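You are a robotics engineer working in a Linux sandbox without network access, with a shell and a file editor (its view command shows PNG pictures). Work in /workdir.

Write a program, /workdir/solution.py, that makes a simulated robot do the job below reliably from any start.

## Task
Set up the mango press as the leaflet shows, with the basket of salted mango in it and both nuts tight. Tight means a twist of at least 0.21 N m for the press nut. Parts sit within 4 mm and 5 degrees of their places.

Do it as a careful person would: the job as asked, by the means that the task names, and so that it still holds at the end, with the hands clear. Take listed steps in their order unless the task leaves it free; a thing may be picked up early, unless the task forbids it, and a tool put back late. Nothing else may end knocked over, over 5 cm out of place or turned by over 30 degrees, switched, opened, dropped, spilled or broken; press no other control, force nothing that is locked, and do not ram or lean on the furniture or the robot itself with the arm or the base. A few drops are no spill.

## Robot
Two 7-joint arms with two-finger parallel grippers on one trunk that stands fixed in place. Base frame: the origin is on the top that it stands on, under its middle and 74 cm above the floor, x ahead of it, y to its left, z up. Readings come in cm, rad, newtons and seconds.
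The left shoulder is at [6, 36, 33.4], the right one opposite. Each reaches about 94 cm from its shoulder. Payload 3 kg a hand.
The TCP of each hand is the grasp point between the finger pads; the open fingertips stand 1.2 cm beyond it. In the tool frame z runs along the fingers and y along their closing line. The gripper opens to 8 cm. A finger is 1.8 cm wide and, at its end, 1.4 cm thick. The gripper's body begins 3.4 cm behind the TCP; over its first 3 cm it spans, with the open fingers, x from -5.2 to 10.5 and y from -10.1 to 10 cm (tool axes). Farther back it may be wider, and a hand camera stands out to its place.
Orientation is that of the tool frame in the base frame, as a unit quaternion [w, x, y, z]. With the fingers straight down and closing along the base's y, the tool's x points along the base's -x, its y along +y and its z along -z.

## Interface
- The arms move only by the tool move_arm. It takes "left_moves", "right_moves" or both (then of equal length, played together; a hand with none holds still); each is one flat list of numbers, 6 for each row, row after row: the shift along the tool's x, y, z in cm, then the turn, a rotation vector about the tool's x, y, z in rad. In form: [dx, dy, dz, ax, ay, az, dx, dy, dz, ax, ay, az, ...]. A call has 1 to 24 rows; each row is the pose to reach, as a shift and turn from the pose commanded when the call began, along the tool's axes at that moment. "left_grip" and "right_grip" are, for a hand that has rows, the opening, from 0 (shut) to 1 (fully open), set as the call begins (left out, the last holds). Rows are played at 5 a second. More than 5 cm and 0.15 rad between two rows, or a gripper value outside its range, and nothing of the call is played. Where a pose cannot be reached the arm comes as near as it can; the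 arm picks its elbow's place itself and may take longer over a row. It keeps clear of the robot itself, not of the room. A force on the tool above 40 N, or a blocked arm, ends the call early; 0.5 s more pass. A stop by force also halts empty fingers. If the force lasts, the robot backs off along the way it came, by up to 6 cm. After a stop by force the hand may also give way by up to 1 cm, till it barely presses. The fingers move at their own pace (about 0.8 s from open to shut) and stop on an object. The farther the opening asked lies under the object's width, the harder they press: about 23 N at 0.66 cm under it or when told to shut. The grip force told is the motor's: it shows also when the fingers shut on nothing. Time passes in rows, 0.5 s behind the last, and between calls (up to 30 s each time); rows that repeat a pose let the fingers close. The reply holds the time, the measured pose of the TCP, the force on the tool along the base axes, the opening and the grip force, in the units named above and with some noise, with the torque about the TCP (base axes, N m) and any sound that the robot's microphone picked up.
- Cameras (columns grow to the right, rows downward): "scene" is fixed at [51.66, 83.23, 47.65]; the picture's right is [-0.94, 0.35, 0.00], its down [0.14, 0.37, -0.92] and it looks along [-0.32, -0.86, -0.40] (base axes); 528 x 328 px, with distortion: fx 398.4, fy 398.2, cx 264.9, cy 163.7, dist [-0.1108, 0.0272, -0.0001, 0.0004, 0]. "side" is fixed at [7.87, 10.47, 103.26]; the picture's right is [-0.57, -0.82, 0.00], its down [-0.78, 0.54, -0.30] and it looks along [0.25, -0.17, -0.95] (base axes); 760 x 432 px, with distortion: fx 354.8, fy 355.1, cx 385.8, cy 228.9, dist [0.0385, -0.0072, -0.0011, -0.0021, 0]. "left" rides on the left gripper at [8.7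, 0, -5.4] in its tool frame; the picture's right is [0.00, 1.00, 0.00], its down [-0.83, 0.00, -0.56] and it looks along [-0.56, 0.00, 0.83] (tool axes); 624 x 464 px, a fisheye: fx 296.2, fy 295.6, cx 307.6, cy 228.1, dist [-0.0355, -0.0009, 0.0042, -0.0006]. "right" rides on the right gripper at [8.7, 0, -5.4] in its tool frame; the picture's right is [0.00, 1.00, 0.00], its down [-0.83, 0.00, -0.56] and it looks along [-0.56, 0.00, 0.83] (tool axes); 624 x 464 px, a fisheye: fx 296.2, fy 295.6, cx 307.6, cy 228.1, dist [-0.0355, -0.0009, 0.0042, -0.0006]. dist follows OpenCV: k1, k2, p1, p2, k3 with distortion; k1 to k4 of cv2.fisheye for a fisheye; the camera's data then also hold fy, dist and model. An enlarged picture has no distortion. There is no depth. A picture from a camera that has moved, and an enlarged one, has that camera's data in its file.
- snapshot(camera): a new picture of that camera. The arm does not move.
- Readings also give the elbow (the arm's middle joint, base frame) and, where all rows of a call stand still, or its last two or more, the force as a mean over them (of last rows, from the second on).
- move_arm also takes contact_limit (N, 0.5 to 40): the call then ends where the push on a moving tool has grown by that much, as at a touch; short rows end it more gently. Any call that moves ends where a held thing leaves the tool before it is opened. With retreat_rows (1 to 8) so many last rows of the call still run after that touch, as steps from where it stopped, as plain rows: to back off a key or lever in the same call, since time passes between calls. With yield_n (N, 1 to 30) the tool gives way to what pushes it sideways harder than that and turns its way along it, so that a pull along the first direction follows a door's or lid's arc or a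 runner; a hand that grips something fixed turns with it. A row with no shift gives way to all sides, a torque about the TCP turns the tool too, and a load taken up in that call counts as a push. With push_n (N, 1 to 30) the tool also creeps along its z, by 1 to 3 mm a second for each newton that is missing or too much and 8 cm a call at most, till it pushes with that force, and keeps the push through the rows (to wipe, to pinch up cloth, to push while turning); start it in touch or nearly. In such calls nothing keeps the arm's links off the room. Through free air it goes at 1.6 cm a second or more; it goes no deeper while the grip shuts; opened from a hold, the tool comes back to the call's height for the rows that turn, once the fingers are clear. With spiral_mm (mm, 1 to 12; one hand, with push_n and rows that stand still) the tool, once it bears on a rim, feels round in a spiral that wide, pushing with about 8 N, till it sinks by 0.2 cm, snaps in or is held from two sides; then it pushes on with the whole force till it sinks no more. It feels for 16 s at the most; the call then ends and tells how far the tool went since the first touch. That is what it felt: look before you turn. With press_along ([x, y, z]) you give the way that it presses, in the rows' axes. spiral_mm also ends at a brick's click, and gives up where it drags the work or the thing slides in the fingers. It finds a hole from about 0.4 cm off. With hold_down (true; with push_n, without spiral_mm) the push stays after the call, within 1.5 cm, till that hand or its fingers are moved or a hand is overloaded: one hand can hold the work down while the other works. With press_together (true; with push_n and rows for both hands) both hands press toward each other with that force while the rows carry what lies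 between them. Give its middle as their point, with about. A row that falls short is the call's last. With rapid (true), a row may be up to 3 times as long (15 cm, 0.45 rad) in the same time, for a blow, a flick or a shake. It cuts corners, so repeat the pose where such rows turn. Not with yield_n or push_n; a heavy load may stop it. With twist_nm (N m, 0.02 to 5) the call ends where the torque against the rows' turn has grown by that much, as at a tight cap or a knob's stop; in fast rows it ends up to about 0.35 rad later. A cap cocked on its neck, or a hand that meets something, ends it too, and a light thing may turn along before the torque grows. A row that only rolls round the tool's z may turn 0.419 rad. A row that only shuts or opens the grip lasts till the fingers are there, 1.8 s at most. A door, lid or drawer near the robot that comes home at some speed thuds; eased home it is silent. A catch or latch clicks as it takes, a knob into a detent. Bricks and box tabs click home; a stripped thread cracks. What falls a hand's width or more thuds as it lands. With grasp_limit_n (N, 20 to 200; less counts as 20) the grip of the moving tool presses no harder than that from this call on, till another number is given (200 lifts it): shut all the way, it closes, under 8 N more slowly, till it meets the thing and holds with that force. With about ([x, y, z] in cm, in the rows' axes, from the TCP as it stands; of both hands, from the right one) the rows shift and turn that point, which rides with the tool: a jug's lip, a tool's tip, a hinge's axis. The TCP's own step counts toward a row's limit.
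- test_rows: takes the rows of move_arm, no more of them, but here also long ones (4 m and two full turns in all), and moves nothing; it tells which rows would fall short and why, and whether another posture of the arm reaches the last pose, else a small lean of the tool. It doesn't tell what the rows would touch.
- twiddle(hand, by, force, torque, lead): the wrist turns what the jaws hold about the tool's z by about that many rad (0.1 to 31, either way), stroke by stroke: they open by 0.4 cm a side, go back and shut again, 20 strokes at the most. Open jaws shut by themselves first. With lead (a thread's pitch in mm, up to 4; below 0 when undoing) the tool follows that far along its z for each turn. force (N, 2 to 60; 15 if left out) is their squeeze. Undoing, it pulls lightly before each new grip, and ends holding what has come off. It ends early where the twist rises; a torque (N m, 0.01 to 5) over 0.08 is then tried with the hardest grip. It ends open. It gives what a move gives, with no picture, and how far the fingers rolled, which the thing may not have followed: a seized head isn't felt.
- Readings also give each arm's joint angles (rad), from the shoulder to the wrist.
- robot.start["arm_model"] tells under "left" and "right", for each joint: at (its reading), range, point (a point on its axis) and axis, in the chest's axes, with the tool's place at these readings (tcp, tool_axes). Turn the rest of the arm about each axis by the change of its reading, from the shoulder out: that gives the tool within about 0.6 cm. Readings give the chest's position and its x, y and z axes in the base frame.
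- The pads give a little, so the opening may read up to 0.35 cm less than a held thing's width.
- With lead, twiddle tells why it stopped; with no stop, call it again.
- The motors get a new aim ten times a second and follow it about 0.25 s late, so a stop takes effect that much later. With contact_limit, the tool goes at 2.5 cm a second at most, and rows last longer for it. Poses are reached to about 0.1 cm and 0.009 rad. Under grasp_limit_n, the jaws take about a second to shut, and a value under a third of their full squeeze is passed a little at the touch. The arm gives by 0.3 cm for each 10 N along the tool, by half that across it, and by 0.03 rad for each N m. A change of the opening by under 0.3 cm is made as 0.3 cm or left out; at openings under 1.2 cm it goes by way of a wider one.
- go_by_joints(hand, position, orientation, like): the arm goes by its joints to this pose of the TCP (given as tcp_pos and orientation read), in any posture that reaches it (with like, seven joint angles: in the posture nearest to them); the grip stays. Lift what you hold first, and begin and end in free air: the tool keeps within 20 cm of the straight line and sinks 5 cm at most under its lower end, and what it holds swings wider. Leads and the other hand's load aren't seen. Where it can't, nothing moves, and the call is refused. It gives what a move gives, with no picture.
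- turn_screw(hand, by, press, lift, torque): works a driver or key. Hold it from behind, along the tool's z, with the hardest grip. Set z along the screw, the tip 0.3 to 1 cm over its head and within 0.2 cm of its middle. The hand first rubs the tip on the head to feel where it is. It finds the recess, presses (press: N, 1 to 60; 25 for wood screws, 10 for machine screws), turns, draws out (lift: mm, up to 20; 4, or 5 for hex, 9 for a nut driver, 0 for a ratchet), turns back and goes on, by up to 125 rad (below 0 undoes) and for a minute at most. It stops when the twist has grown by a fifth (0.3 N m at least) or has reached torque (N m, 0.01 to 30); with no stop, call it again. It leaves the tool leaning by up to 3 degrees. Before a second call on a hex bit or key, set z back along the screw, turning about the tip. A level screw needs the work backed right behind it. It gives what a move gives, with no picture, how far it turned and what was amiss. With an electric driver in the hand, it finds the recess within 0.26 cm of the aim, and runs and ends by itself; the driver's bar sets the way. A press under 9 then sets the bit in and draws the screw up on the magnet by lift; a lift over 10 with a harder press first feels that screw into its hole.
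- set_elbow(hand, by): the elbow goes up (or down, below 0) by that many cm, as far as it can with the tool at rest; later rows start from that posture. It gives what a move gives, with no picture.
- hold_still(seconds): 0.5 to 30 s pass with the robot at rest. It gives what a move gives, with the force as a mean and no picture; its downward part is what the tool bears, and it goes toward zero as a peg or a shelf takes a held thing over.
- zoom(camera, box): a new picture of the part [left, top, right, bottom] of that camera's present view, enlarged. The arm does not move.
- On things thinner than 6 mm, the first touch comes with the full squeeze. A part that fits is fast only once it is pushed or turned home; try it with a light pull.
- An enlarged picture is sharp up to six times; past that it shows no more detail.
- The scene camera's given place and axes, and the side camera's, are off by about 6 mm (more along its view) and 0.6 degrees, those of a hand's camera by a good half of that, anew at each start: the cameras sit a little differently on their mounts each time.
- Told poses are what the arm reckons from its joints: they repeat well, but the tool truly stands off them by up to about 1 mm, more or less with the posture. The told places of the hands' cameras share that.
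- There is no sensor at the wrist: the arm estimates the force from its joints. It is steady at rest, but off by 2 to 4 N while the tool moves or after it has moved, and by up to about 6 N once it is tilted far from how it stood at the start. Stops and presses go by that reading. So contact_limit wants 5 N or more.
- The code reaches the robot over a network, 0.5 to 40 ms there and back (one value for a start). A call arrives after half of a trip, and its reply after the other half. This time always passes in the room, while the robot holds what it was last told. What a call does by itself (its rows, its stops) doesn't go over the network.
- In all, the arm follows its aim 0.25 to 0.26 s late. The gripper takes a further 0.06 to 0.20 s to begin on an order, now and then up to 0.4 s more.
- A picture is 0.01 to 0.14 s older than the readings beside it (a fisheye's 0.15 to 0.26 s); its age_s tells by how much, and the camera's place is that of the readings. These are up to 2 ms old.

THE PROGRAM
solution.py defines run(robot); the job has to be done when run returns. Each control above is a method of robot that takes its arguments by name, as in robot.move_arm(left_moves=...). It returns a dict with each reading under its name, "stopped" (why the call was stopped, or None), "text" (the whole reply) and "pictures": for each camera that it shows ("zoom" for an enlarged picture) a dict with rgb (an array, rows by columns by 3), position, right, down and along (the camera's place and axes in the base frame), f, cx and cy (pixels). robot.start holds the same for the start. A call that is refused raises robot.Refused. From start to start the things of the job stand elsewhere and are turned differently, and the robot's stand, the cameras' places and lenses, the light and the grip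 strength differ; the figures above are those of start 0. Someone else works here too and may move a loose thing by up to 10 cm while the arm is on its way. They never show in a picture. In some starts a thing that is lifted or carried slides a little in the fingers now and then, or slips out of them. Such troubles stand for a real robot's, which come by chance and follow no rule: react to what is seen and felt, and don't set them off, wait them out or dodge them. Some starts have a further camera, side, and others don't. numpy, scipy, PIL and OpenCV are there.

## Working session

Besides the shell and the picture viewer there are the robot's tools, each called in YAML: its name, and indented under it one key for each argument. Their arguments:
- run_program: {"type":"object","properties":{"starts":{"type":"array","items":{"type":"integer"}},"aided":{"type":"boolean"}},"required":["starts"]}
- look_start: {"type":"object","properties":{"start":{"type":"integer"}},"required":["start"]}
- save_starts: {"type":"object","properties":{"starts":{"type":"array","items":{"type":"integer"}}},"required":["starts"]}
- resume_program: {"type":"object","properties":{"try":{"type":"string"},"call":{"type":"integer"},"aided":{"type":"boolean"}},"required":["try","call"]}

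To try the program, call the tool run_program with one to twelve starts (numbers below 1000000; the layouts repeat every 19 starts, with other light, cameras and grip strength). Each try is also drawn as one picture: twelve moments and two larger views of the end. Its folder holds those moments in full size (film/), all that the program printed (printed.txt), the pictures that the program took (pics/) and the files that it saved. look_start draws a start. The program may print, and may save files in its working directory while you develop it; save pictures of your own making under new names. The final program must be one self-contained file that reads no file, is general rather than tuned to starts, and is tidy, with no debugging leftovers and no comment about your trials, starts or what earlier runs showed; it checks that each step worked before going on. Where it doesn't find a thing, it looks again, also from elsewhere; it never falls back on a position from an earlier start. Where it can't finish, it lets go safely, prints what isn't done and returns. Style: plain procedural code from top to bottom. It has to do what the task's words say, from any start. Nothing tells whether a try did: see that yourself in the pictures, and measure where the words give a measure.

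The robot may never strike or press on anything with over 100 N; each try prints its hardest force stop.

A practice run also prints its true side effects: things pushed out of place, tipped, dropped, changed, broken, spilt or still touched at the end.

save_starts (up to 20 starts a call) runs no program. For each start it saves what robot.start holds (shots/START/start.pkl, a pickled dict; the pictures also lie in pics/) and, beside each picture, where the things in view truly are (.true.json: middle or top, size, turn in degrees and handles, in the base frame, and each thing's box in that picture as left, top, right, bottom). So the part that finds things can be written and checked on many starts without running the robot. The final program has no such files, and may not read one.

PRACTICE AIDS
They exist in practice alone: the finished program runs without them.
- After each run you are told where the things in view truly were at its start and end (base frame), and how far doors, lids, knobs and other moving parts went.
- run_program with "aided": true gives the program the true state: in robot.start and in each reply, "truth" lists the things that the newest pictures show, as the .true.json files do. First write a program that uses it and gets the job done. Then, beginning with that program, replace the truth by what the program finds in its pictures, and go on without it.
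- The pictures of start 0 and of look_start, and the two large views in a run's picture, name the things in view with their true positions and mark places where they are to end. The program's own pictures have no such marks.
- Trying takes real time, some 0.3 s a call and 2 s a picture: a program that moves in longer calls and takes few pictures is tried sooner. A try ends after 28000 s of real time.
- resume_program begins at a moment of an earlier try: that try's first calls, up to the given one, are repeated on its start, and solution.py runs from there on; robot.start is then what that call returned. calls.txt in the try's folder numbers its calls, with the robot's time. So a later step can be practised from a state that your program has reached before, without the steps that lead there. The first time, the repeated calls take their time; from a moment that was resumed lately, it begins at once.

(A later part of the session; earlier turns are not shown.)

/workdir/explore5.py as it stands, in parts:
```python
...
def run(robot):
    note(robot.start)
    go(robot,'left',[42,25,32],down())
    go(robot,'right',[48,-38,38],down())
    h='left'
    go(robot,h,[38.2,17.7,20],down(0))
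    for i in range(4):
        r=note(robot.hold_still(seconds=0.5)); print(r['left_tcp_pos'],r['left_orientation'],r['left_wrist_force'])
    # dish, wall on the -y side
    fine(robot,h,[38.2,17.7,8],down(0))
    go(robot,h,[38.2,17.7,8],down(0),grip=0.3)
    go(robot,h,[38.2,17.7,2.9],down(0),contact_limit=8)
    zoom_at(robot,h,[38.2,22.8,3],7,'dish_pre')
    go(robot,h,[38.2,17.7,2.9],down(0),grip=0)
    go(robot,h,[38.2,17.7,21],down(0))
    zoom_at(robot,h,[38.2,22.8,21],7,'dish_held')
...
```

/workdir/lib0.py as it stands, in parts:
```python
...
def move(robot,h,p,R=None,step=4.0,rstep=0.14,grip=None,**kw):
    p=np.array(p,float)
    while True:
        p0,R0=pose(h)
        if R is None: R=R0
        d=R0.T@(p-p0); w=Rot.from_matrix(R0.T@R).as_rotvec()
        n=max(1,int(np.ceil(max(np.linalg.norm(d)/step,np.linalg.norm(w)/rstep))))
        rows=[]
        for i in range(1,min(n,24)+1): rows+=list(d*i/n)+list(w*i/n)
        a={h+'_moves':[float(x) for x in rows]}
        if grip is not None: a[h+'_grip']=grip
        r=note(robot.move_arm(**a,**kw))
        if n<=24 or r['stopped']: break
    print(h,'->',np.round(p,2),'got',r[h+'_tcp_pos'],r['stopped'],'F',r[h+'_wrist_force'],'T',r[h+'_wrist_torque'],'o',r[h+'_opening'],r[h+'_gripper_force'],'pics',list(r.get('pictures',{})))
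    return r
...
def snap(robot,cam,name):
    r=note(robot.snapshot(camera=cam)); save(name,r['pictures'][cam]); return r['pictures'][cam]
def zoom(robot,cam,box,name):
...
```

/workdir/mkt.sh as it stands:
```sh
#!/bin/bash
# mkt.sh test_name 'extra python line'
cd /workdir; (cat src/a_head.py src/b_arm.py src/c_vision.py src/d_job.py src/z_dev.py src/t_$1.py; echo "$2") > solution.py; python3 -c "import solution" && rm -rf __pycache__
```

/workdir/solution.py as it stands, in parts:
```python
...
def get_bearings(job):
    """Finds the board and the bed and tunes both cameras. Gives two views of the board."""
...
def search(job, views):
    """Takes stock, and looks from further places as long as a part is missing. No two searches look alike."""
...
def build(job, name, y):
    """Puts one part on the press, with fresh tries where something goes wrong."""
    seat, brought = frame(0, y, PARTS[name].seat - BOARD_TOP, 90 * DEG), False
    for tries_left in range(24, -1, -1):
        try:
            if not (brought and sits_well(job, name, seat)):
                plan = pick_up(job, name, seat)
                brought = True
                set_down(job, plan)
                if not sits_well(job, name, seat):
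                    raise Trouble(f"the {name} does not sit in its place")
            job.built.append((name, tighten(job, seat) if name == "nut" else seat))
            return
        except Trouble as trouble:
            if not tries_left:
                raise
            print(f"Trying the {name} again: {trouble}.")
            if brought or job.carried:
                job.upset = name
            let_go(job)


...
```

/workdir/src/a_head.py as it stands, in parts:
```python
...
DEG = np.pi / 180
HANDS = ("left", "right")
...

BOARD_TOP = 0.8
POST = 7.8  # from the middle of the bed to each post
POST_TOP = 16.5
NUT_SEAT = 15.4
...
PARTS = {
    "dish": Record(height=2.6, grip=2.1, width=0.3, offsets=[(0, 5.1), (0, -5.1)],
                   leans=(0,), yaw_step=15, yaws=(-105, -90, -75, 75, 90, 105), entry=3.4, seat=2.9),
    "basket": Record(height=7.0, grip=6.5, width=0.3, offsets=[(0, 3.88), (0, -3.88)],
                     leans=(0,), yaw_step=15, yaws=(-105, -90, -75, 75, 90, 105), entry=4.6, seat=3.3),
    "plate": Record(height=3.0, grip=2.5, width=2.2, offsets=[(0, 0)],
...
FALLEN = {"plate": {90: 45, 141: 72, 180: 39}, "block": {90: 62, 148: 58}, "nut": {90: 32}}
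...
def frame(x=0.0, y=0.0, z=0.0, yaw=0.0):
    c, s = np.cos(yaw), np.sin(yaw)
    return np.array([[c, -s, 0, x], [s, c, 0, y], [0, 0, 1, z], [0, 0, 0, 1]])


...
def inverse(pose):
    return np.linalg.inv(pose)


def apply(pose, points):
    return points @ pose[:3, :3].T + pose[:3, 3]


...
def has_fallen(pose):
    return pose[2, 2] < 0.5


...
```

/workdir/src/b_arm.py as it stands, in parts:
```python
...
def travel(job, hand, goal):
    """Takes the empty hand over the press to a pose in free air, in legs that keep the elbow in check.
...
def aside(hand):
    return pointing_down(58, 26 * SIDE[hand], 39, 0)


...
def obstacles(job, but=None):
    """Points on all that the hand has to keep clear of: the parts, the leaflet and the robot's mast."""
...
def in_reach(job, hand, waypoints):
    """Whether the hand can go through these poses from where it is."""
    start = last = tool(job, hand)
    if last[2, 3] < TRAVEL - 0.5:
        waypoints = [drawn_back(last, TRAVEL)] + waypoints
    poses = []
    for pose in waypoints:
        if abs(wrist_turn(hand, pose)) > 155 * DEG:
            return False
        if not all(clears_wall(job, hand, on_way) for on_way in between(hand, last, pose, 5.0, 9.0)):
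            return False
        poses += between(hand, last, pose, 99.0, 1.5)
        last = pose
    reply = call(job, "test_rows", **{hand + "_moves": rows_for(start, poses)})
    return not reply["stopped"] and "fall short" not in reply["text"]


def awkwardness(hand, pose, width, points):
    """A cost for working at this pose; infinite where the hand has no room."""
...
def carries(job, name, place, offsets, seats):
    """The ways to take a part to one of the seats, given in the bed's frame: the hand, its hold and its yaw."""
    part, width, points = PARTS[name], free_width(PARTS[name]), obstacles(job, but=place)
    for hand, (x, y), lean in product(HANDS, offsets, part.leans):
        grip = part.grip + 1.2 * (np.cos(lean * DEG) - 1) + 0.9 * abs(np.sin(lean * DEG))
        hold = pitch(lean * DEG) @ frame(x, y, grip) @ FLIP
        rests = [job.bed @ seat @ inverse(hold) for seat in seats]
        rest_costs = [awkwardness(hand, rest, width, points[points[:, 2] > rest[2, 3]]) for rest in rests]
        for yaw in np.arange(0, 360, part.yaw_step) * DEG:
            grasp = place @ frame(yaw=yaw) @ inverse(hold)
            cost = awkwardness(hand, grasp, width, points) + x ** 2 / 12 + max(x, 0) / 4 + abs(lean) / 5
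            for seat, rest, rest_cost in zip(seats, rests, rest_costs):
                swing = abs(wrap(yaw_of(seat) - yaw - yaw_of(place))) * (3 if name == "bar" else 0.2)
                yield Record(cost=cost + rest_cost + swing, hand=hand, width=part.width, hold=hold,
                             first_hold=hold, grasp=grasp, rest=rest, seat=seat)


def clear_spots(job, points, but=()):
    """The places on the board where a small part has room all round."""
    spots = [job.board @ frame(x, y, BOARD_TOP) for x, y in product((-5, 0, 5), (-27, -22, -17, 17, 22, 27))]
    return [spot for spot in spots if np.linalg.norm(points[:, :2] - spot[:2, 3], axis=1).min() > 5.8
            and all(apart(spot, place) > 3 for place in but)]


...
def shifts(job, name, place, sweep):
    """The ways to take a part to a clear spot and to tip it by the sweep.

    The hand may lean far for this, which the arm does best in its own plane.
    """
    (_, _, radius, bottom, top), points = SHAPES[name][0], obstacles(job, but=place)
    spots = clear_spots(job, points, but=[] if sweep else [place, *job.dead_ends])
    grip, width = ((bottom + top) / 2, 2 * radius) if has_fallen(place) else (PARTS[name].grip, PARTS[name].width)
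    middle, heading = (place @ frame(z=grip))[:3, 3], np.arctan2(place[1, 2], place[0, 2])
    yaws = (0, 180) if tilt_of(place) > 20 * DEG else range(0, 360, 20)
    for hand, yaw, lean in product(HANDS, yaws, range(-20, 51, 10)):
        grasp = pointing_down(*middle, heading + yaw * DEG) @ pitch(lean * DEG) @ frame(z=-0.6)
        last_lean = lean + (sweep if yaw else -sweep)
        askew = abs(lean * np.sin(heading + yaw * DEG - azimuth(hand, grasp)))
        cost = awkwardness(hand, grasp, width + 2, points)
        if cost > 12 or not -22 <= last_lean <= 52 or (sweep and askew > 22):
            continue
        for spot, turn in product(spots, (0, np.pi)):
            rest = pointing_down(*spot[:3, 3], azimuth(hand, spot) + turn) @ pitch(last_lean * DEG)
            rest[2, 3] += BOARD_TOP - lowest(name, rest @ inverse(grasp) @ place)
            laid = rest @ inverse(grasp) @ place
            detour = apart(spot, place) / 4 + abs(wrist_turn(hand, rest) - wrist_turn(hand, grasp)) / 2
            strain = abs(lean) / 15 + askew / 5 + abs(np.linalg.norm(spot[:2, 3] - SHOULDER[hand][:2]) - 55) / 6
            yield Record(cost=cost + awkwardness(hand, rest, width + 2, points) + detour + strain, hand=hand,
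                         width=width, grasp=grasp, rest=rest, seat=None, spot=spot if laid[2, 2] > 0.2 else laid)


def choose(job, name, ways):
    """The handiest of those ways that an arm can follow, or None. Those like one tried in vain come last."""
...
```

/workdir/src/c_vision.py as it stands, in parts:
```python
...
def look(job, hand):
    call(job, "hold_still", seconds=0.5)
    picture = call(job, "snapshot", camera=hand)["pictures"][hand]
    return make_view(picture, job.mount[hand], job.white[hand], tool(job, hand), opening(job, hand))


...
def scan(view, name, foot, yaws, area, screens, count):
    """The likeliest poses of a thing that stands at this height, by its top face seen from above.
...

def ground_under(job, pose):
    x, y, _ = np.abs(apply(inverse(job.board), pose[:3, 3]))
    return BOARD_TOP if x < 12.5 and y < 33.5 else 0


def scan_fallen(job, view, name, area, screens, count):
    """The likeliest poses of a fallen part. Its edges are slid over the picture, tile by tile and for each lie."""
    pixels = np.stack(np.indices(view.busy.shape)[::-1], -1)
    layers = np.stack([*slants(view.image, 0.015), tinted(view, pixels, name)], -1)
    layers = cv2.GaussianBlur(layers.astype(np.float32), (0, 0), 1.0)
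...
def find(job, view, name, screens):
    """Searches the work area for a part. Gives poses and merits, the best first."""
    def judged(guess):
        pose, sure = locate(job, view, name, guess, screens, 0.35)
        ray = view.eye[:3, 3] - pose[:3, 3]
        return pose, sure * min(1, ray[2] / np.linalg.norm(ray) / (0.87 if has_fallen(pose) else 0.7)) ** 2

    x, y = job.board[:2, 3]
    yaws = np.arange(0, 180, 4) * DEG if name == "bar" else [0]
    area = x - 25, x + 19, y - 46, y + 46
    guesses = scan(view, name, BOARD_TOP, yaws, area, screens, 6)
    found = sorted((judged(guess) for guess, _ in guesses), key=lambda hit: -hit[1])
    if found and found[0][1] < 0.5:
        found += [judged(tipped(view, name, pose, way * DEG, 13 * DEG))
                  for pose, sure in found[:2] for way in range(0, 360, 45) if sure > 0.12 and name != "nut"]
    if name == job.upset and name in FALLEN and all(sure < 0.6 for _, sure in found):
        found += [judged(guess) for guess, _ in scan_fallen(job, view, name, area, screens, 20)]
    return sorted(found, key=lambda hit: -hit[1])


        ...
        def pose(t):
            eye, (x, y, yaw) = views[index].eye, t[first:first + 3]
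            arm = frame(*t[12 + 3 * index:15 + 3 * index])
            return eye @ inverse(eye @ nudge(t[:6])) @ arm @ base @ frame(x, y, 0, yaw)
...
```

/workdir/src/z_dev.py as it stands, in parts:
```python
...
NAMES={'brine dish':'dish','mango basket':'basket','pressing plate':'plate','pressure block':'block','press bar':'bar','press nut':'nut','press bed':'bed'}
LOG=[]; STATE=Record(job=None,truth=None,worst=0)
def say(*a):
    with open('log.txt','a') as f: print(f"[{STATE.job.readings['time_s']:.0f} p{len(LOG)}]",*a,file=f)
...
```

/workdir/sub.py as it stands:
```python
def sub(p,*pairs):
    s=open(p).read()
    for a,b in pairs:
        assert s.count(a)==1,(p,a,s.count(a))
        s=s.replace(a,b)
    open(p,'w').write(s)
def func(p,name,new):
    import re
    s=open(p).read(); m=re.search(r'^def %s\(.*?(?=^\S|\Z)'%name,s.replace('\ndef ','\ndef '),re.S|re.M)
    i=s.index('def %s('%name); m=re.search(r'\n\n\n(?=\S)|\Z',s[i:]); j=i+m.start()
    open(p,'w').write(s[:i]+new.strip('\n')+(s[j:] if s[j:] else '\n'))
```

View /workdir/runs/079_start157/film.png

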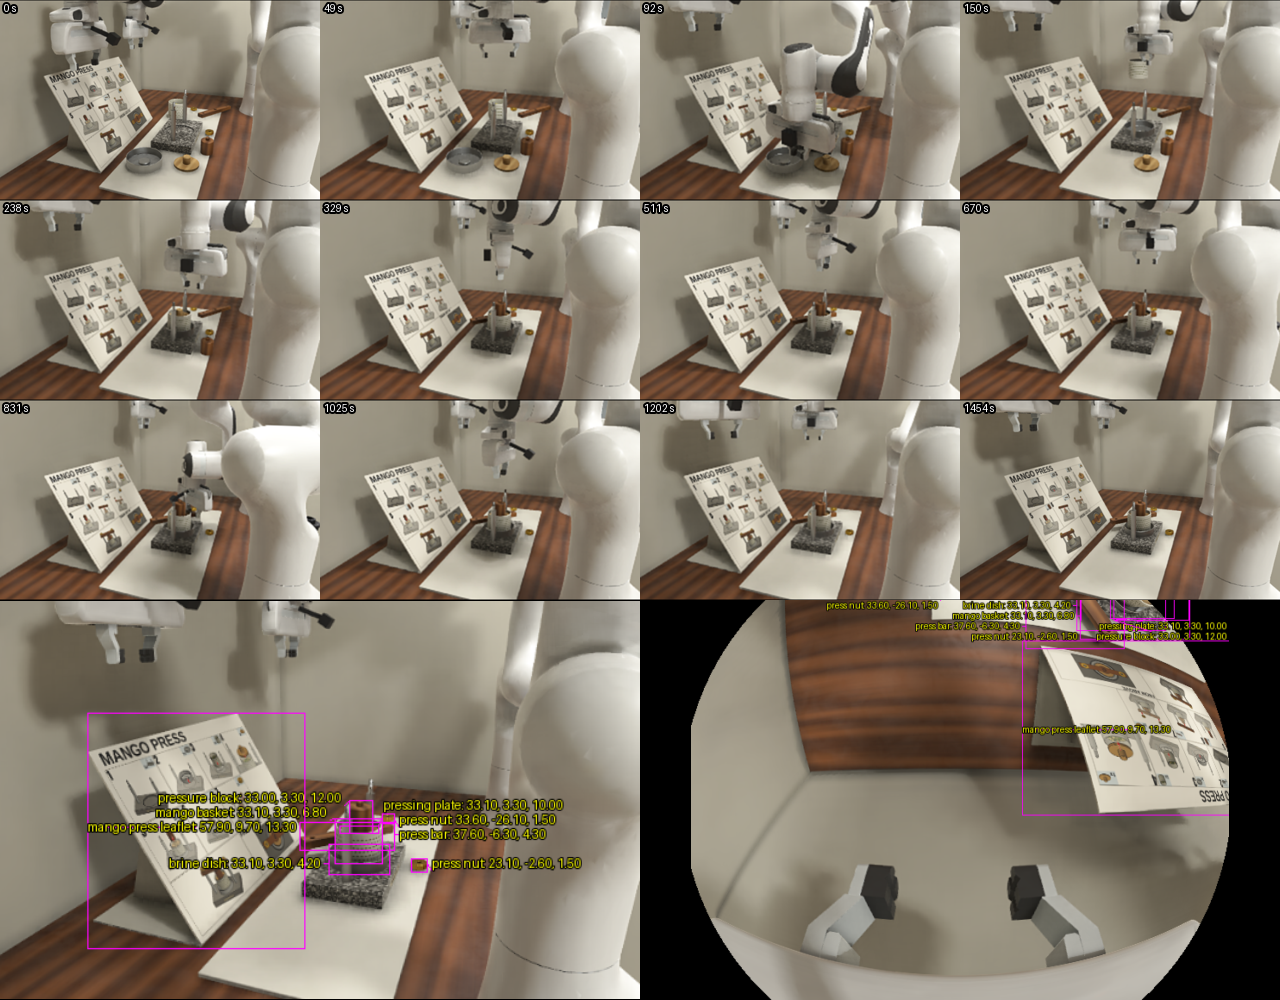

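```bash
cd /workdir && cat src/t_topple.py; cat rep.sh; cat sub.py; awk '$2>300 && $2<420' runs/079_start157/calls.txt | sed 's/ s / /; s/move_arm/m/; s/hold_still/h/; s/snapshot/S/; s/test_rows/t/' | tr '\n' ';' | cut -c1-1800
```

```text
H=Record(lay=False,laid=False,rng=None)
def lay_ways(job,name,place):
    pts=obstacles(job,but=place); first,last,up={'plate':(-25,68,3),'block':(-20,55,0.3),'nut':(-20,66,4)}[name]
    spots=[]
    while len(spots)<2:
        p=frame(*(job.board[:2,3]+[H.rng.uniform(-19,11) if H.rng.random()<.5 else H.rng.uniform(-19,-13),H.rng.uniform(-40,40)]))
        if np.linalg.norm(pts[:,:2]-p[:2,3],axis=1).min()>(4 if name!='plate' else 6) and p[0,3]>13 and min(np.linalg.norm(p[:2,3]-SHOULDER[h][:2]) for h in HANDS)>13.5 and abs(p[1,3]-job.board[1,3])>9: spots.append(p)
    mid=(place@frame(z=PARTS[name].grip))[:3,3]; w=PARTS[name].width
    for hand in HANDS:
        rests=[]
        for spot,turn in product(spots,range(0,360,20)):
            g=pointing_down(*mid,0)@pitch(first*DEG)@frame(z=-.6); rest=spot@pointing_down(0,0,0,turn*DEG)@pitch(last*DEG)
            rest=frame(z=ground_under(job,spot)+up-lowest(name,rest@inverse(g)@place))@rest
            rests.append((rest,spot,awkwardness(hand,rest,w+2,pts)+8*H.rng.random()))
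        for yaw in range(0,360,30):
            g=pointing_down(*mid,yaw*DEG)@pitch(first*DEG)@frame(z=-.6); c=awkwardness(hand,g,w+2,pts)
            for rest,spot,rc in rests: yield Record(cost=c+rc,hand=hand,width=w,grasp=g,rest=rest,seat=None,spot=at_height(spot,ground_under(job,spot)),lay=True)
_mp=make_plan
def make_plan(job,name,place,seat):
    plan=_mp(job,name,place,seat)
    if H.lay and plan.seat is not None:
        for _ in range(3):
            p=choose(job,name,lay_ways(job,name,place))
            if p: return p
        H.lay=False
    return plan
_sh=shift
def shift(job,plan):
    _sh(job,plan); H.laid=hasattr(plan,'lay')
def truth_of(job,name):
    for h in HANDS: pass
    return [[(t['centre'],t['tilt']) for t in l['truth'] or [] if NAMES.get(t['name'])==name] for l in LOG[-1:]]
def all_views(job):
    ts=take_stock; globals()['take_stock']=lambda *a:False
    search(job,survey(job)); globals()['take_stock']=ts
def run(robot):
    job=Record(robot=robot,readings=robot.start,hand='left',mount={h:np.eye(4) for h in HANDS},white={h:np.ones(3) for h in HANDS},board=None,bed=None,loose=[],built=[],tried=[],dead_ends=[],carried=None,upset=None,searches=0)
    H.rng=np.random.default_rng(int(robot.start['pictures']['left']['rgb'].sum())%100000)
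    search(job,get_bearings(job))
    for name in ('dish','basket'): build(job,name,0)
    for name,K in PLAN:
        seat=frame(0,POST if name=='nut' else 0,PARTS[name].seat-BOARD_TOP,90*DEG); k=0; n=0; H.lay=True
        while n<16:
            H.laid=False; n+=1
            try:
                pick_up(job,name,seat); say('CHAOS picked',name,'tries',n); let_go(job); break
            except Trouble as t:
                if job.carried: job.upset=name
                let_go(job)
                if H.laid:
                    look(job,job.hand); k+=1; say('CHAOS laid',name,truth_of(job,name),'after tries',n); n=0; H.lay=k<K; job.dead_ends=[]
        else:
            say('CHAOS FAILED',name,truth_of(job,name)); job.loose=[]
    H.lay=False
    if FLIPS:
        real=is_upturned
        globals()['is_upturned']=lambda *a:True
        for k in range(FLIPS*2):
            try: pick_up(job,'nut',frame(0,POST,15,90*DEG))
            except Trouble as t: say('CHAOS flip',t); job.upset='nut'
            let_go(job)
    travel(job,job.hand,aside(job.hand))
#!/bin/bash
for d in runs/$1*; do python3 - $d <<'P'
import sys,re
t=open(sys.argv[1]+'/log.txt').read(); out=[]; tw=''; y0=None; g=None; fresh=True
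for l in t.split('\n'):
    if ' grip ' in l and not g: g=l.split()[3]
    if 'PLAN nut' in l: fresh=True
    if '] twiddle' in l:
        m=re.search(r"'torque': (\S+)\} (\S+) (\d+) (.*?) \[(.*?)\]",l); tw+=('F' if float(m[1])>.35 else '')+f"{float(m[2]):.0f}"+('R' if 'twist' in m[4] else '' if m[4]=='None' else '?'+m[4][:30])+' '
    if 'seated nut' in l:
        m=re.search(r'yaw (-?\d+)',l)
        if m and fresh: y0=int(m[1]); fresh=False; tw+='| '
        elif m: tw+=f"<{(y0-int(m[1])+180)%360-180}> "
    if re.search('SOUND|ELBOW|CHAOS',l) or ('  stop' in l and 'changed by as much' not in l): out.append(re.sub(r'stopped in row \d+|; the commanded.*?(?=\[)|\(the readings.*?(?=\[)',' ',l)[:150])
print(sys.argv[1][5:],'grip',g,tw); [print('   ',o) for o in out]
P
done
def sub(p,*pairs):
    s=open(p).read()
    for a,b in pairs:
        assert s.count(a)==1,(p,a,s.count(a))
        s=s.replace(a,b)
    open(p,'w').write(s)
def func(p,name,new):
    import re
    s=open(p).read(); m=re.search(r'^def %s\(.*?(?=^\S|\Z)'%name,s.replace('\ndef ','\ndef '),re.S|re.M)
    i=s.index('def %s('%name); m=re.search(r'\n\n\n(?=\S)|\Z',s[i:]); j=i+m.start()
    open(p,'w').write(s[:i]+new.strip('\n')+(s[j:] if s[j:] else '\n'))
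246 303.2 m;247 305.5 m;248 306.2 m;249 306.9 m;250 307.6 m;251 308.6 h;252 308.7 S;253 311.8 m;254 312.9 m;255 316.1 m;256 316.8 m;257 317.8 h;258 317.8 S;259 320.6 m;260 322.6 h;261 324.1 m;262 325.1 h;263 325.1 S;264 325.2 t;265 327.4 m;266 329.5 m;267 330.8 m;268 331.8 h;269 331.8 S;270 332.0 t;271 334.1 m;272 335.8 m;273 336.8 h;274 336.8 S;275 337.6 t;276 337.6 t;277 339.7 m;278 340.9 m;279 341.6 m;280 342.6 h;281 342.6 S;282 345.0 h;283 345.0 S;284 345.1 t;285 347.3 m;286 349.4 m;287 351.5 m;288 352.5 h;289 352.5 S;290 352.6 t;291 354.8 m;292 356.5 m;293 357.5 h;294 357.5 S;295 358.5 m;296 361.0 go_by_joints;297 363.8 go_by_joints;298 364.8 h;299 364.9 S;300 365.9 h;301 365.9 S;302 373.2 m;303 374.7 m;304 374.7 t;305 374.7 t;306 377.6 m;307 380.1 m;308 380.8 m;309 381.8 h;310 381.8 S;311 384.9 h;312 384.9 S;313 385.0 t;314 387.9 m;315 390.0 m;316 392.0 m;317 393.1 m;318 394.2 h;319 394.2 S;320 394.3 t;321 396.4 m;322 398.1 m;323 399.2 h;324 399.2 S;325 400.0 t;326 400.0 t;327 402.1 m;328 403.8 m;329 404.6 m;330 405.6 h;331 405.6 S;332 413.0 m;333 415.1 m;334 415.8 m;335 416.6 m;336 417.3 m;337 418.3 h;338 418.3 S;
```

```bash
cd /workdir && python3 - <<'E'
from sub import sub, func
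sub('src/a_head.py', ("BOARD_TOP = 0.8\n", "BOARD_TOP = 0.8\nBED_TOP = 3.4\n"))
func('src/c_vision.py','ground_under','''
def ground_under(job, pose):
    """The height of the table or the board there, or of the bed if the pose stands on top of it."""
    x, y, _ = np.abs(apply(inverse(job.bed), pose[:3, 3]))
    if x < 6.9 and y < 11.1 and pose[2, 3] > BED_TOP - 0.5 and not has_fallen(pose):
        return BED_TOP
    x, y, _ = np.abs(apply(inverse(job.board), pose[:3, 3]))
    return BOARD_TOP if x < 12.5 and y < 33.5 else 0
''')
sub('src/c_vision.py', ('''    if name == job.upset and name in FALLEN and all(sure < 0.6 for _, sure in found):
        found += [judged(guess) for guess, _ in scan_fallen(job, view, name, area, screens, 20)]
''','''    if name == job.upset and all(sure < 0.6 for _, sure in found):
        guesses = scan(view, name, BED_TOP, yaws, area, screens, 4)
        guesses += scan_fallen(job, view, name, area, screens, 20) if name in FALLEN else []
        found += [judged(guess) for guess, _ in guesses]
'''))
sub('src/b_arm.py',
('''obstacles(job, but=place)
    for hand, (x, y), lean in product(HANDS, offsets, part.leans):''','''obstacles(job, but=place)
    around = points[points[:, 2] > ground_under(job, place) + 0.1]
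    for hand, (x, y), lean in product(HANDS, offsets, part.leans):'''),
("cost = awkwardness(hand, grasp, width, points) + x","cost = awkwardness(hand, grasp, width, around) + x"),
('''    spots = clear_spots(job, points, but=[] if sweep''','''    around = points[points[:, 2] > ground_under(job, place) + 0.1]
    spots = clear_spots(job, points, but=[] if sweep'''),
("cost = awkwardness(hand, grasp, width + 2, points)","cost = awkwardness(hand, grasp, width + 2, around)"))
E
cat > src/t_bed.py <<'E'

H=Record(lay=False,laid=False,rng=None)
def bed_ways(job,name,place):
    r=H.rng; sx,sy=r.choice([-1,1],2)
    if name=='dish': x,y,yaws=sx*r.uniform(2,5),r.uniform(-1.5,1.5),PARTS[name].yaws
    elif name=='bar':
        x,y=sx*r.uniform(4.0,5.2),sy*r.uniform(9,10); a=-sx*sy*r.uniform(35,60); yaws=(a,a+180)
    elif name=='plate': x,y,yaws=sx*r.uniform(5,5.8),sy*r.uniform(8.5,10),range(0,360,20)
    else: x,y,yaws=sx*r.uniform(3.8,5.5),sy*r.uniform(7,9.8),range(0,360,20)
    offs=[(o,0) for o in (0,-3,3,-5.5,5.5,-8,8)] if name=='bar' else PARTS[name].offsets
    for way in carries(job,name,place,offs,[frame(x,y,2.6+(0.3 if name!='bar' else 1.2),a*DEG) for a in yaws]):
        way.spot,way.seat,way.lay=place,None,True
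        yield way
_mp=make_plan
def make_plan(job,name,place,seat):
    plan=_mp(job,name,place,seat)
    if H.lay and plan.seat is not None:
        for _ in range(6):
            p=choose(job,name,bed_ways(job,name,place))
            if p: return p
        H.lay=False; say('CHAOS cannot lay',name)
    return plan
_sh=shift
def shift(job,plan):
    _sh(job,plan); H.laid=hasattr(plan,'lay')
_lg=let_go
def let_go(job):
    name=job.carried and job.carried.name
    _lg(job)
    if H.laid:
        look(job,job.hand); H.k-=1; H.laid=False; H.lay=H.k>0; job.dead_ends=[]
        say('CHAOS laid',name,[(t['centre'],t['yaw'],t['tilt']) for t in LOG[-1]['truth'] or [] if NAMES.get(t['name'])==name])
def tighten(job,start): return start
def run(robot):
    job=Record(robot=robot,readings=robot.start,hand='left',mount={h:np.eye(4) for h in HANDS},white={h:np.ones(3) for h in HANDS},board=None,bed=None,loose=[],built=[],tried=[],dead_ends=[],carried=None,upset=None,searches=0)
    H.rng=np.random.default_rng(int(robot.start['pictures']['left']['rgb'].sum())%100000)
    search(job,get_bearings(job))
    try:
        for name,k in (('dish',1),('basket',0),('plate',1),('block',1),('bar',2),('nut',2)):
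            H.k,H.lay=k,k>0
            build(job,name,POST if name=='nut' else 0)
    except Trouble as t:
        print('FAILED',t); let_go(job)
    travel(job,job.hand,aside(job.hand))
E
./mkt.sh bed ''; sed -i 's/for tries_left in range(24, -1, -1)/for tries_left in range(12, -1, -1)/' solution.py
```

```text
(no output)
```

run_program:
  starts: [157,20,34]
  aided: true

```text
start 157: the program ran to its end; ended at 1165 s after 819 calls; force stops 0; side effects: none; picture: runs/080_start157/film.png
truly, at the start (base frame, cm): brine dish middle [38.2, 22.8, 2.1], turned -90.0 degrees; mango basket middle [38.8, -16.2, 4.3], turned -90.0 degrees; pressing plate middle [26.5, 19.8, 2.3], turned 81.0 degrees; pressure block middle [22.1, 10.9, 3.5], turned -45.0 degrees; press bar middle [23.8, -26.6, 1.6], turned 55.0 degrees; press nut middle [23.1, -2.6, 1.5], turned 125.0 degrees; press nut middle [33.6, -26.1, 1.5], turned 171.0 degrees; mango press leaflet middle [57.9, 9.7, 13.3], turned -89.0 degrees; press bed middle [33.0, 3.3, 8.6], turned -90.0 degrees; press work board middle [33.0, 3.3, 0.4], turned -90.0 degrees
truly, at the end (base frame, cm): brine dish middle [33.1, 3.3, 4.2], turned -87.0 degrees; mango basket middle [33.1, 3.3, 6.8], turned -93.0 degrees; pressing plate middle [33.1, 3.2, 10.0], turned -41.0 degrees; pressure block middle [33.1, 3.3, 12.0], turned -91.0 degrees; press bar middle [33.0, 3.3, 14.6], turned -90.0 degrees; press nut middle [33.0, 11.1, 16.8], turned 22.0 degrees; press nut middle [37.8, 10.7, 4.2], turned 53.0 degrees; mango press leaflet middle [57.9, 9.7, 13.3], turned -89.0 degrees
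Trying the dish again: the dish had to be put in the open first.
Trying the dish again: the dish is no longer where it was.
Trying the plate again: the plate had to be put in the open first.
Trying the plate again: the plate is no longer where it was.
Trying the block again: the block had to be put in the open first.
Trying the block again: the block has been moved.
Trying the bar again: the bar had to be put in the open first.
Trying the bar again: the bar has been moved.
Trying the bar again: the bar had to be put in the open first.
Trying the bar again: while taking the bar into the open: stopped in row 19 (right hand): the held thing left the tool.
Trying the bar again: the bar had to be put in the open first.
Trying the bar again: the bar is no longer where it was.
Trying the bar again: the bar had to be put in the open first.
Trying the bar again: the bar has been moved.
Trying the nut again: the nut had to be put in the open first.
Trying the nut again: the nut is no longer where it was.
Trying the nut again: the nut had to be put in the open first.
Trying the nut again: the nut has been moved.
Trying the nut again: the nut had to be put in the open first.

start 20: the program ran to its end; ended at 1964 s after 1272 calls; force stops 0; side effects: none; picture: runs/080_start20/film.png
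truly, at the start (base frame, cm): brine dish middle [38.2, 22.8, 2.1], turned -90.0 degrees; mango basket middle [38.8, -16.2, 4.3], turned -90.0 degrees; pressing plate middle [27.1, 23.9, 2.3], turned -175.0 degrees; pressure block middle [26.8, 33.9, 3.5], turned 39.0 degrees; press bar middle [23.8, -18.9, 1.6], turned -90.0 degrees; press nut middle [22.0, -1.2, 1.5], turned 27.0 degrees; press nut middle [31.2, -11.7, 1.5], turned -154.0 degrees; mango press leaflet middle [58.2, 2.5, 13.3], turned -95.0 degrees; press bed middle [33.0, 3.3, 8.6], turned -90.0 degrees; press work board middle [33.0, 3.3, 0.4], turned -90.0 degrees
truly, at the end (base frame, cm): brine dish middle [33.0, 3.3, 4.2], turned -146.0 degrees; mango basket middle [33.0, 3.3, 6.8], turned -62.0 degrees; pressing plate middle [33.1, 3.3, 10.0], turned -108.0 degrees; pressure block middle [33.0, 3.3, 12.0], turned -176.0 degrees; press bar middle [33.0, 3.2, 14.6], turned -90.0 degrees; press nut middle [33.0, 11.1, 16.8], turned -40.0 degrees; press nut middle [31.2, -11.7, 1.5], turned -154.0 degrees; mango press leaflet middle [58.2, 2.5, 13.3], turned -95.0 degrees
Trying the dish again: the dish had to be put in the open first.
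Trying the dish again: the dish is no longer where it was.
Trying the dish again: the dish is no longer where it was.
Trying the dish again: the dish is no longer where it was.
Trying the dish again: the dish is no longer where it was.
Trying the dish again: the dish is no longer where it was.
Trying the dish again: the dish is no longer where it was.
Trying the dish again: the dish is no longer where it was.
Trying the dish again: the dish is no longer where it was.
Trying the plate again: the plate had to be put in the open first.
Trying the plate again: the plate is no longer where it was.
Trying the block again: while taking the block into the open: stopped in row 5 (right hand): the held thing left the tool.
Trying the block again: the block had to be put in the open first.
Trying the block again: the block is no longer where it was.
Trying the bar again: the bar had to be put in the open first.
Trying the bar again: the bar is no longer where it was.
Trying the bar again: the bar had to be put in the open first.
Trying the bar again: the bar had to be put in the open first.
Trying the bar again: the bar has been moved.
Trying the bar again: the bar has been moved.
Trying the bar again: the bar had to be put in the open first.
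Trying the nut again: the nut had to be put in the open first.
Trying the nut again: the nut has been moved.
Trying the nut again: the nut had to be put in the open first.
Trying the nut again: the nut had to be put in the open first.
Trying the nut again: the nut has been moved.
Trying the nut again: while lifting the nut: stopped in row 7 (left hand): the held thing left the tool.
Trying the nut again: the nut has been moved.
Trying the nut again: while lifting the nut: stopped in row 8 (left hand): the held thing left the tool.
Trying the nut again: while lifting the nut: stopped in row 8 (left hand): the held thing left the tool.
Trying the nut again: the nut lay upside down.

start 34: the program ran to its end; ended at 1245 s after 856 calls; force stops 0; side effects: none; picture: runs/080_start34/film.png
truly, at the start (base frame, cm): brine dish middle [33.2, 17.8, 2.1], turned -90.0 degrees; mango basket middle [33.8, -21.2, 4.3], turned -90.0 degrees; pressing plate middle [21.0, 16.8, 2.3], turned -90.0 degrees; pressure block middle [20.0, 24.3, 3.5], turned -76.0 degrees; press bar middle [18.8, -23.9, 1.6], turned -90.0 degrees; press nut middle [18.0, 1.6, 1.5], turned 104.0 degrees; press nut middle [24.5, -32.1, 1.5], turned 87.0 degrees; mango press leaflet middle [55.2, 6.1, 13.3], turned -89.0 degrees; press bed middle [28.0, -1.7, 8.6], turned -90.0 degrees; press work board middle [28.0, -1.7, 0.4], turned -90.0 degrees
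truly, at the end (base frame, cm): brine dish middle [28.0, -1.7, 4.2], turned -101.0 degrees; mango basket middle [28.0, -1.7, 6.8], turned -56.0 degrees; pressing plate middle [28.0, -1.6, 10.0], turned 0.0 degrees; pressure block middle [28.0, -1.6, 12.0], turned -62.0 degrees; press bar middle [27.9, -1.7, 14.6], turned 90.0 degrees; press nut middle [27.9, 6.1, 16.8], turned 44.0 degrees; press nut middle [32.8, 5.8, 4.2], turned 102.0 degrees; mango press leaflet middle [55.2, 6.1, 13.3], turned -89.0 degrees
Trying the dish again: the dish had to be put in the open first.
Trying the dish again: the dish has been moved.
Trying the plate again: the plate had to be put in the open first.
Trying the plate again: the plate is no longer where it was.
Trying the block again: while taking the block into the open: stopped in row 5 (right hand): the held thing left the tool.
Trying the block again: the block had to be put in the open first.
Trying the block again: the block is no longer where it was.
Trying the block again: neither hand can get at the block.
Trying the block again: neither hand can get at the block.
Trying the block again: neither hand can get at the block.
Trying the block again: neither hand can get at the block.
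Trying the block again: the block had to be put in the open first.
Trying the block again: the block has been moved.
Trying the bar again: the bar had to be put in the open first.
Trying the bar again: the bar has been moved.
Trying the bar again: the bar had to be put in the open first.
Trying the bar again: the bar had to be put in the open first.
Trying the bar again: the bar is no longer where it was.
Trying the bar again: the bar is no longer where it was.
Trying the bar again: the bar had to be put in the open first.
Trying the nut again: the nut had to be put in the open first.
Trying the nut again: the nut is no longer where it was.
```

```bash
cd /workdir && for s in 157 20 34; do echo == $s; grep -E 'CHAOS|FORCE|ELBOW|blocked' runs/080_start$s/log.txt | cut -c1-130; done; echo; grep -E 'dish' runs/080_start20/log.txt | sed -E "s/stock (\w+).*(\('dish', [^)]*\)).*/stock \1 \2/" | grep -v 'LET GO' | cut -c1-120 | head -34; echo; grep -E 'block' runs/080_start34/log.txt | sed -E "s/stock (\w+).*(\('block', [^)]*\)).*/stock \1 \2/" | grep -v 'LET GO' | cut -c1-130 | sed -n 8,32p
```

```text
== 157
[122 p11] CHAOS laid dish [([28.1, 2.6, 4.8], -76.0, 0)]
[192 p19]   stop FORCE move_arm stopped in row 7 (right hand): the force on the tool changed by as much as was asked; the commande
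[240 p26]   stop FORCE move_arm stopped in row 11 (right hand): the force on the tool changed by as much as was asked; the command
[295 p30]   stop FORCE move_arm stopped in row 10 (right hand): the force on the tool changed by as much as was asked; the command
[301 p31] CHAOS laid plate [([38.4, -5.4, 5.0], -51.0, 0)]
[385 p39]   stop FORCE move_arm stopped in row 13 (right hand): the force on the tool changed by as much as was asked; the command
[440 p44] CHAOS laid block [([27.9, 11.2, 6.2], -85.0, 0)]
[502 p50]   stop FORCE move_arm stopped in row 15 (right hand): the force on the tool changed by as much as was asked; the command
[562 p55] CHAOS laid bar [([29.1, -6.3, 4.3], -51.0, 0)]
[628 p58]   stop FORCE move_arm stopped in row 18 (right hand): the force on the tool changed by as much as was asked; the command
[743 p63] CHAOS laid bar [([38.1, 13.2, 4.3], -53.0, 0)]
[898 p75]   stop FORCE move_arm stopped in row 18 (left hand): the force on the tool changed by as much as was asked; the commande
[947 p79]   stop FORCE move_arm stopped in row 5 (left hand): the force on the tool changed by as much as was asked; the commanded
[953 p80] CHAOS laid nut [([23.1, -2.6, 1.5], 125.0, 0), ([37.8, 10.7, 4.2], 53.0, 0)]
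[1025 p83]   stop FORCE move_arm stopped in row 5 (left hand): the force on the tool changed by as much as was asked; the commande
[1032 p84] CHAOS laid nut [([28.3, 11.1, 4.2], 120.0, 0), ([37.8, 10.7, 4.2], 53.0, 0)]
[1155 p93]   stop FORCE move_arm stopped in row 6 (right hand): the force on the tool changed by as much as was asked; the command
== 20
[121 p12] CHAOS laid dish [([34.8, 3.9, 4.8], -119.0, 7)]
[654 p64]   stop FORCE move_arm stopped in row 7 (left hand): the force on the tool changed by as much as was asked; the commanded
[702 p71]   stop FORCE move_arm stopped in row 11 (left hand): the force on the tool changed by as much as was asked; the commande
[760 p75]   stop FORCE move_arm stopped in row 10 (right hand): the force on the tool changed by as much as was asked; the command
[766 p76] CHAOS laid plate [([38.4, -5.6, 5.0], -104.0, 0)]
[855 p84]   stop FORCE move_arm stopped in row 14 (right hand): the force on the tool changed by as much as was asked; the command
[940 p91] CHAOS laid block [([38.4, 12.8, 6.2], -167.0, 0)]
[1037 p99]   stop FORCE move_arm stopped in row 15 (left hand): the force on the tool changed by as much as was asked; the command
[1091 p104] CHAOS laid bar [([37.1, -6.4, 4.3], -132.0, 0)]
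[1290 p119]   stop FORCE move_arm stopped in row 18 (left hand): the force on the tool changed by as much as was asked; the comman
[1356 p122] CHAOS laid bar [([28.1, 13.2, 4.3], -130.0, 0)]
[1505 p131]   stop FORCE move_arm stopped in row 18 (left hand): the force on the tool changed by as much as was asked; the comman
[1555 p135]   stop FORCE move_arm stopped in row 6 (left hand): the force on the tool changed by as much as was asked; the command
[1562 p136] CHAOS laid nut [([28.4, 12.5, 4.2], 32.0, 0), ([31.2, -11.7, 1.5], -154.0, 0)]
[1701 p142] CHAOS laid nut [([38.1, 12.4, 4.2], -75.0, 0), ([31.2, -11.7, 1.5], -154.0, 0)]
[1911 p153]   stop FORCE move_arm stopped in row 16 (right hand): the force on the tool changed by as much as was asked; the comma
[1956 p159]   stop FORCE move_arm stopped in row 6 (right hand): the force on the tool changed by as much as was asked; the comman
== 34
[122 p11] CHAOS laid dish [([25.5, -1.2, 4.8], -106.0, 0)]
[171 p17]   stop FORCE move_arm stopped in row 7 (right hand): the force on the tool changed by as much as was asked; the commande
[227 p24]   stop FORCE move_arm stopped in row 11 (left hand): the force on the tool changed by as much as was asked; the commande
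[288 p29] CHAOS laid plate [([33.7, -10.6, 5.0], 5.0, 0)]
[378 p37]   stop FORCE move_arm stopped in row 14 (right hand): the force on the tool changed by as much as was asked; the command
[463 p43]   stop FORCE move_arm stopped in row 19 (left hand): the force on the tool changed by as much as was asked; the commande
[468 p44] CHAOS laid block [([24.9, -10.9, 6.2], -117.0, 0)]
[737 p64]   stop FORCE move_arm stopped in row 15 (left hand): the force on the tool changed by as much as was asked; the commande
[791 p69] CHAOS laid bar [([23.6, 7.9, 4.3], -135.0, 0)]
[855 p72]   stop FORCE move_arm stopped in row 18 (right hand): the force on the tool changed by as much as was asked; the command
[918 p75] CHAOS laid bar [([23.1, -11.2, 4.3], 139.0, 0)]
[1057 p84]   stop FORCE move_arm stopped in row 18 (left hand): the force on the tool changed by as much as was asked; the command
[1117 p89]   stop FORCE move_arm stopped in row 18 (right hand): the force on the tool changed by as much as was asked; the comman
[1173 p93]   stop FORCE move_arm stopped in row 5 (left hand): the force on the tool changed by as much as was asked; the commande
[1179 p94] CHAOS laid nut [([18.0, 1.6, 1.5], 104.0, 0), ([32.9, 5.7, 4.2], 102.0, 0)]
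[1187 p95] CHAOS cannot lay nut
[1237 p101]   stop FORCE move_arm stopped in row 5 (left hand): the force on the tool changed by as much as was asked; the command

[55 p8] stock False ('dish', [38.15, 22.96, 0.8])
[72 p9] stock True ('dish', [38.15, 22.96, 0.8])
[72 p9] PLAN dish right [33.74, 20.41, 2.9] 120 -> [27.86, 3.33, 5.0] 90 lean 0 0 cost 4.3 room 1.5
[79 p9] SHIFT dish left [34.55, 19.36, 2.9] -45 -> [30.2, 2.63, 5.8] -75 lean 0 0 cost 7.6 room 1.3
[84 p10]   locate dish [38.13, 22.93, 0.8] 0.56 err [-0.07, 0.13, -0.0] tilt 0 yaw -90
[95 p11]   locate dish [38.2, 22.9, 0.81] 0.62 err [-0.0, 0.1, 0.01] tilt 0 yaw -90
[121 p12] CHAOS laid dish [([34.8, 3.9, 4.8], -119.0, 7)]
[125 p12] PLAN dish right [33.74, 20.41, 2.9] 120 -> [27.86, 3.33, 5.0] 90 lean 0 0 cost 4.8 room 1.5
[133 p13]   locate dish [38.13, 22.97, 0.8] 0.03 err [3.33, 19.07, -2.7] tilt 7 yaw -119
[142 p15] stock False ('dish', [34.08, 3.98, 3.4])
[159 p16] stock True ('dish', [34.75, 4.06, 3.4])
[159 p16] PLAN dish left [29.82, 2.74, 5.5] -75 -> [27.86, 3.33, 5.0] -90 lean 0 0 cost 4.6 room 0.9
[166 p17]   locate dish [34.85, 3.99, 3.39] 0.48 err [0.05, 0.09, -0.11] tilt 7 yaw -119
[177 p18]   locate dish [35.35, 3.95, 3.44] 0.33 err [0.55, 0.05, -0.06] tilt 7 yaw -119
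[188 p20] stock False ('dish', [34.21, 3.85, 3.4])
[205 p21] stock False ('dish', [34.21, 3.85, 3.4])
[215 p22] stock True ('dish', [34.84, 3.94, 3.4])
[215 p22] PLAN dish left [38.45, 0.34, 5.5] -135 -> [37.89, 2.05, 5.0] -105 lean 0 0 cost 7.2 room 0.9
[225 p23]   locate dish [34.82, 3.99, 3.39] 0.43 err [0.02, 0.09, -0.11] tilt 7 yaw -119
[234 p24]   locate dish [34.65, 3.73, 3.42] 0.34 err [-0.15, -0.17, -0.08] tilt 7 yaw -119
[246 p26] stock False ('dish', [34.19, 3.94, 3.4])
[264 p27] stock False ('dish', [34.19, 3.94, 3.4])
[273 p28] stock False ('dish', [34.19, 3.94, 3.4])
[289 p29] stock True ('dish', [34.77, 4.1, 3.4])
[299 p29] PLAN dish right [29.67, 4.1, 5.5] 90 -> [27.86, 3.33, 5.0] 90 lean 0 0 cost 6.8 room 0.8
[306 p30]   locate dish [35.14, 4.09, 3.4] 0.38 err [0.34, 0.19, -0.1] tilt 7 yaw -119
[317 p31]   locate dish [34.9, 3.79, 3.4] 0.25 err [0.1, -0.11, -0.1] tilt 7 yaw -119
[328 p33] stock False ('dish', [34.09, 3.96, 3.4])
[344 p34] stock True ('dish', [34.75, 4.06, 3.4])
[344 p34] PLAN dish left [29.65, 4.06, 5.5] -90 -> [27.86, 3.33, 5.0] -90 lean 0 0 cost 6.9 room 0.8
[352 p35]   locate dish [34.95, 4.08, 3.4] 0.5 err [0.15, 0.18, -0.1] tilt 7 yaw -119
[363 p36]   locate dish [34.75, 3.94, 3.4] 0.32 err [-0.05, 0.04, -0.1] tilt 7 yaw -119
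[375 p38] stock False ('dish', [34.19, 3.93, 3.4])
[393 p39] stock False ('dish', [34.19, 3.93, 3.4])

[424 p41] SHIFT block left [20.01, 24.34, 4.64] -60 -> [24.16, -11.0, 7.62] -100 lean 24 24 cost 29.4 room 6.4
[430 p42]   locate block [20.32, 24.34, 0.8] 0.64 err [0.02, 0.04, 0.0] tilt 0 yaw -77
[441 p43]   locate block [20.34, 24.33, 0.78] 0.61 err [0.04, 0.03, -0.02] tilt 0 yaw -77
[468 p44] CHAOS laid block [([24.9, -10.9, 6.2], -117.0, 0)]
[482 p44] PLAN block right [20.01, 24.34, 4.38] 135 -> [28.01, -1.69, 12.96] 130 lean 0 0 cost 3.5 room 4.8
[492 p45]   locate block [19.73, 24.55, 0.8] 0.03 err [-5.17, 35.45, -2.7] tilt 0 yaw -117
[506 p47] stock True ('block', [24.83, -10.77, 3.4])
[506 p47] PLAN block none
[506 p47] PLAN block none
[525 p49] stock True ('block', [24.84, -10.78, 3.4])
[525 p49] PLAN block none
[545 p49] PLAN block none
[551 p51] stock True ('block', [24.81, -10.76, 3.4])
[551 p51] PLAN block none
[572 p51] PLAN block none
[578 p53] stock True ('block', [24.82, -10.79, 3.4])
[578 p53] PLAN block none
[578 p53] PLAN block none
[597 p55] stock True ('block', [24.82, -10.79, 3.4])
[597 p55] PLAN block none
[617 p55] SHIFT block left [24.74, -11.24, 7.39] -100 -> [27.98, -18.76, 4.74] -68 lean 50 50 cost 26.9 room 0.4
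[622 p56]   locate block [24.92, -11.01, 3.4] 0.54 err [0.02, -0.11, -0.1] tilt 0 yaw -117
[638 p57]   locate block [24.92, -10.97, 3.4] 0.58 err [0.02, -0.07, -0.1] tilt 0 yaw -117
[668 p57] PLAN block left [27.98, -18.76, 4.4] -120 -> [28.01, -1.69, 12.96] -130 lean 0 0 cost 3.5 room 2.1
[678 p58]   locate block [27.84, -18.5, 0.79] 0.63 err [-0.06, -0.1, -0.01] tilt 0 yaw -85
```

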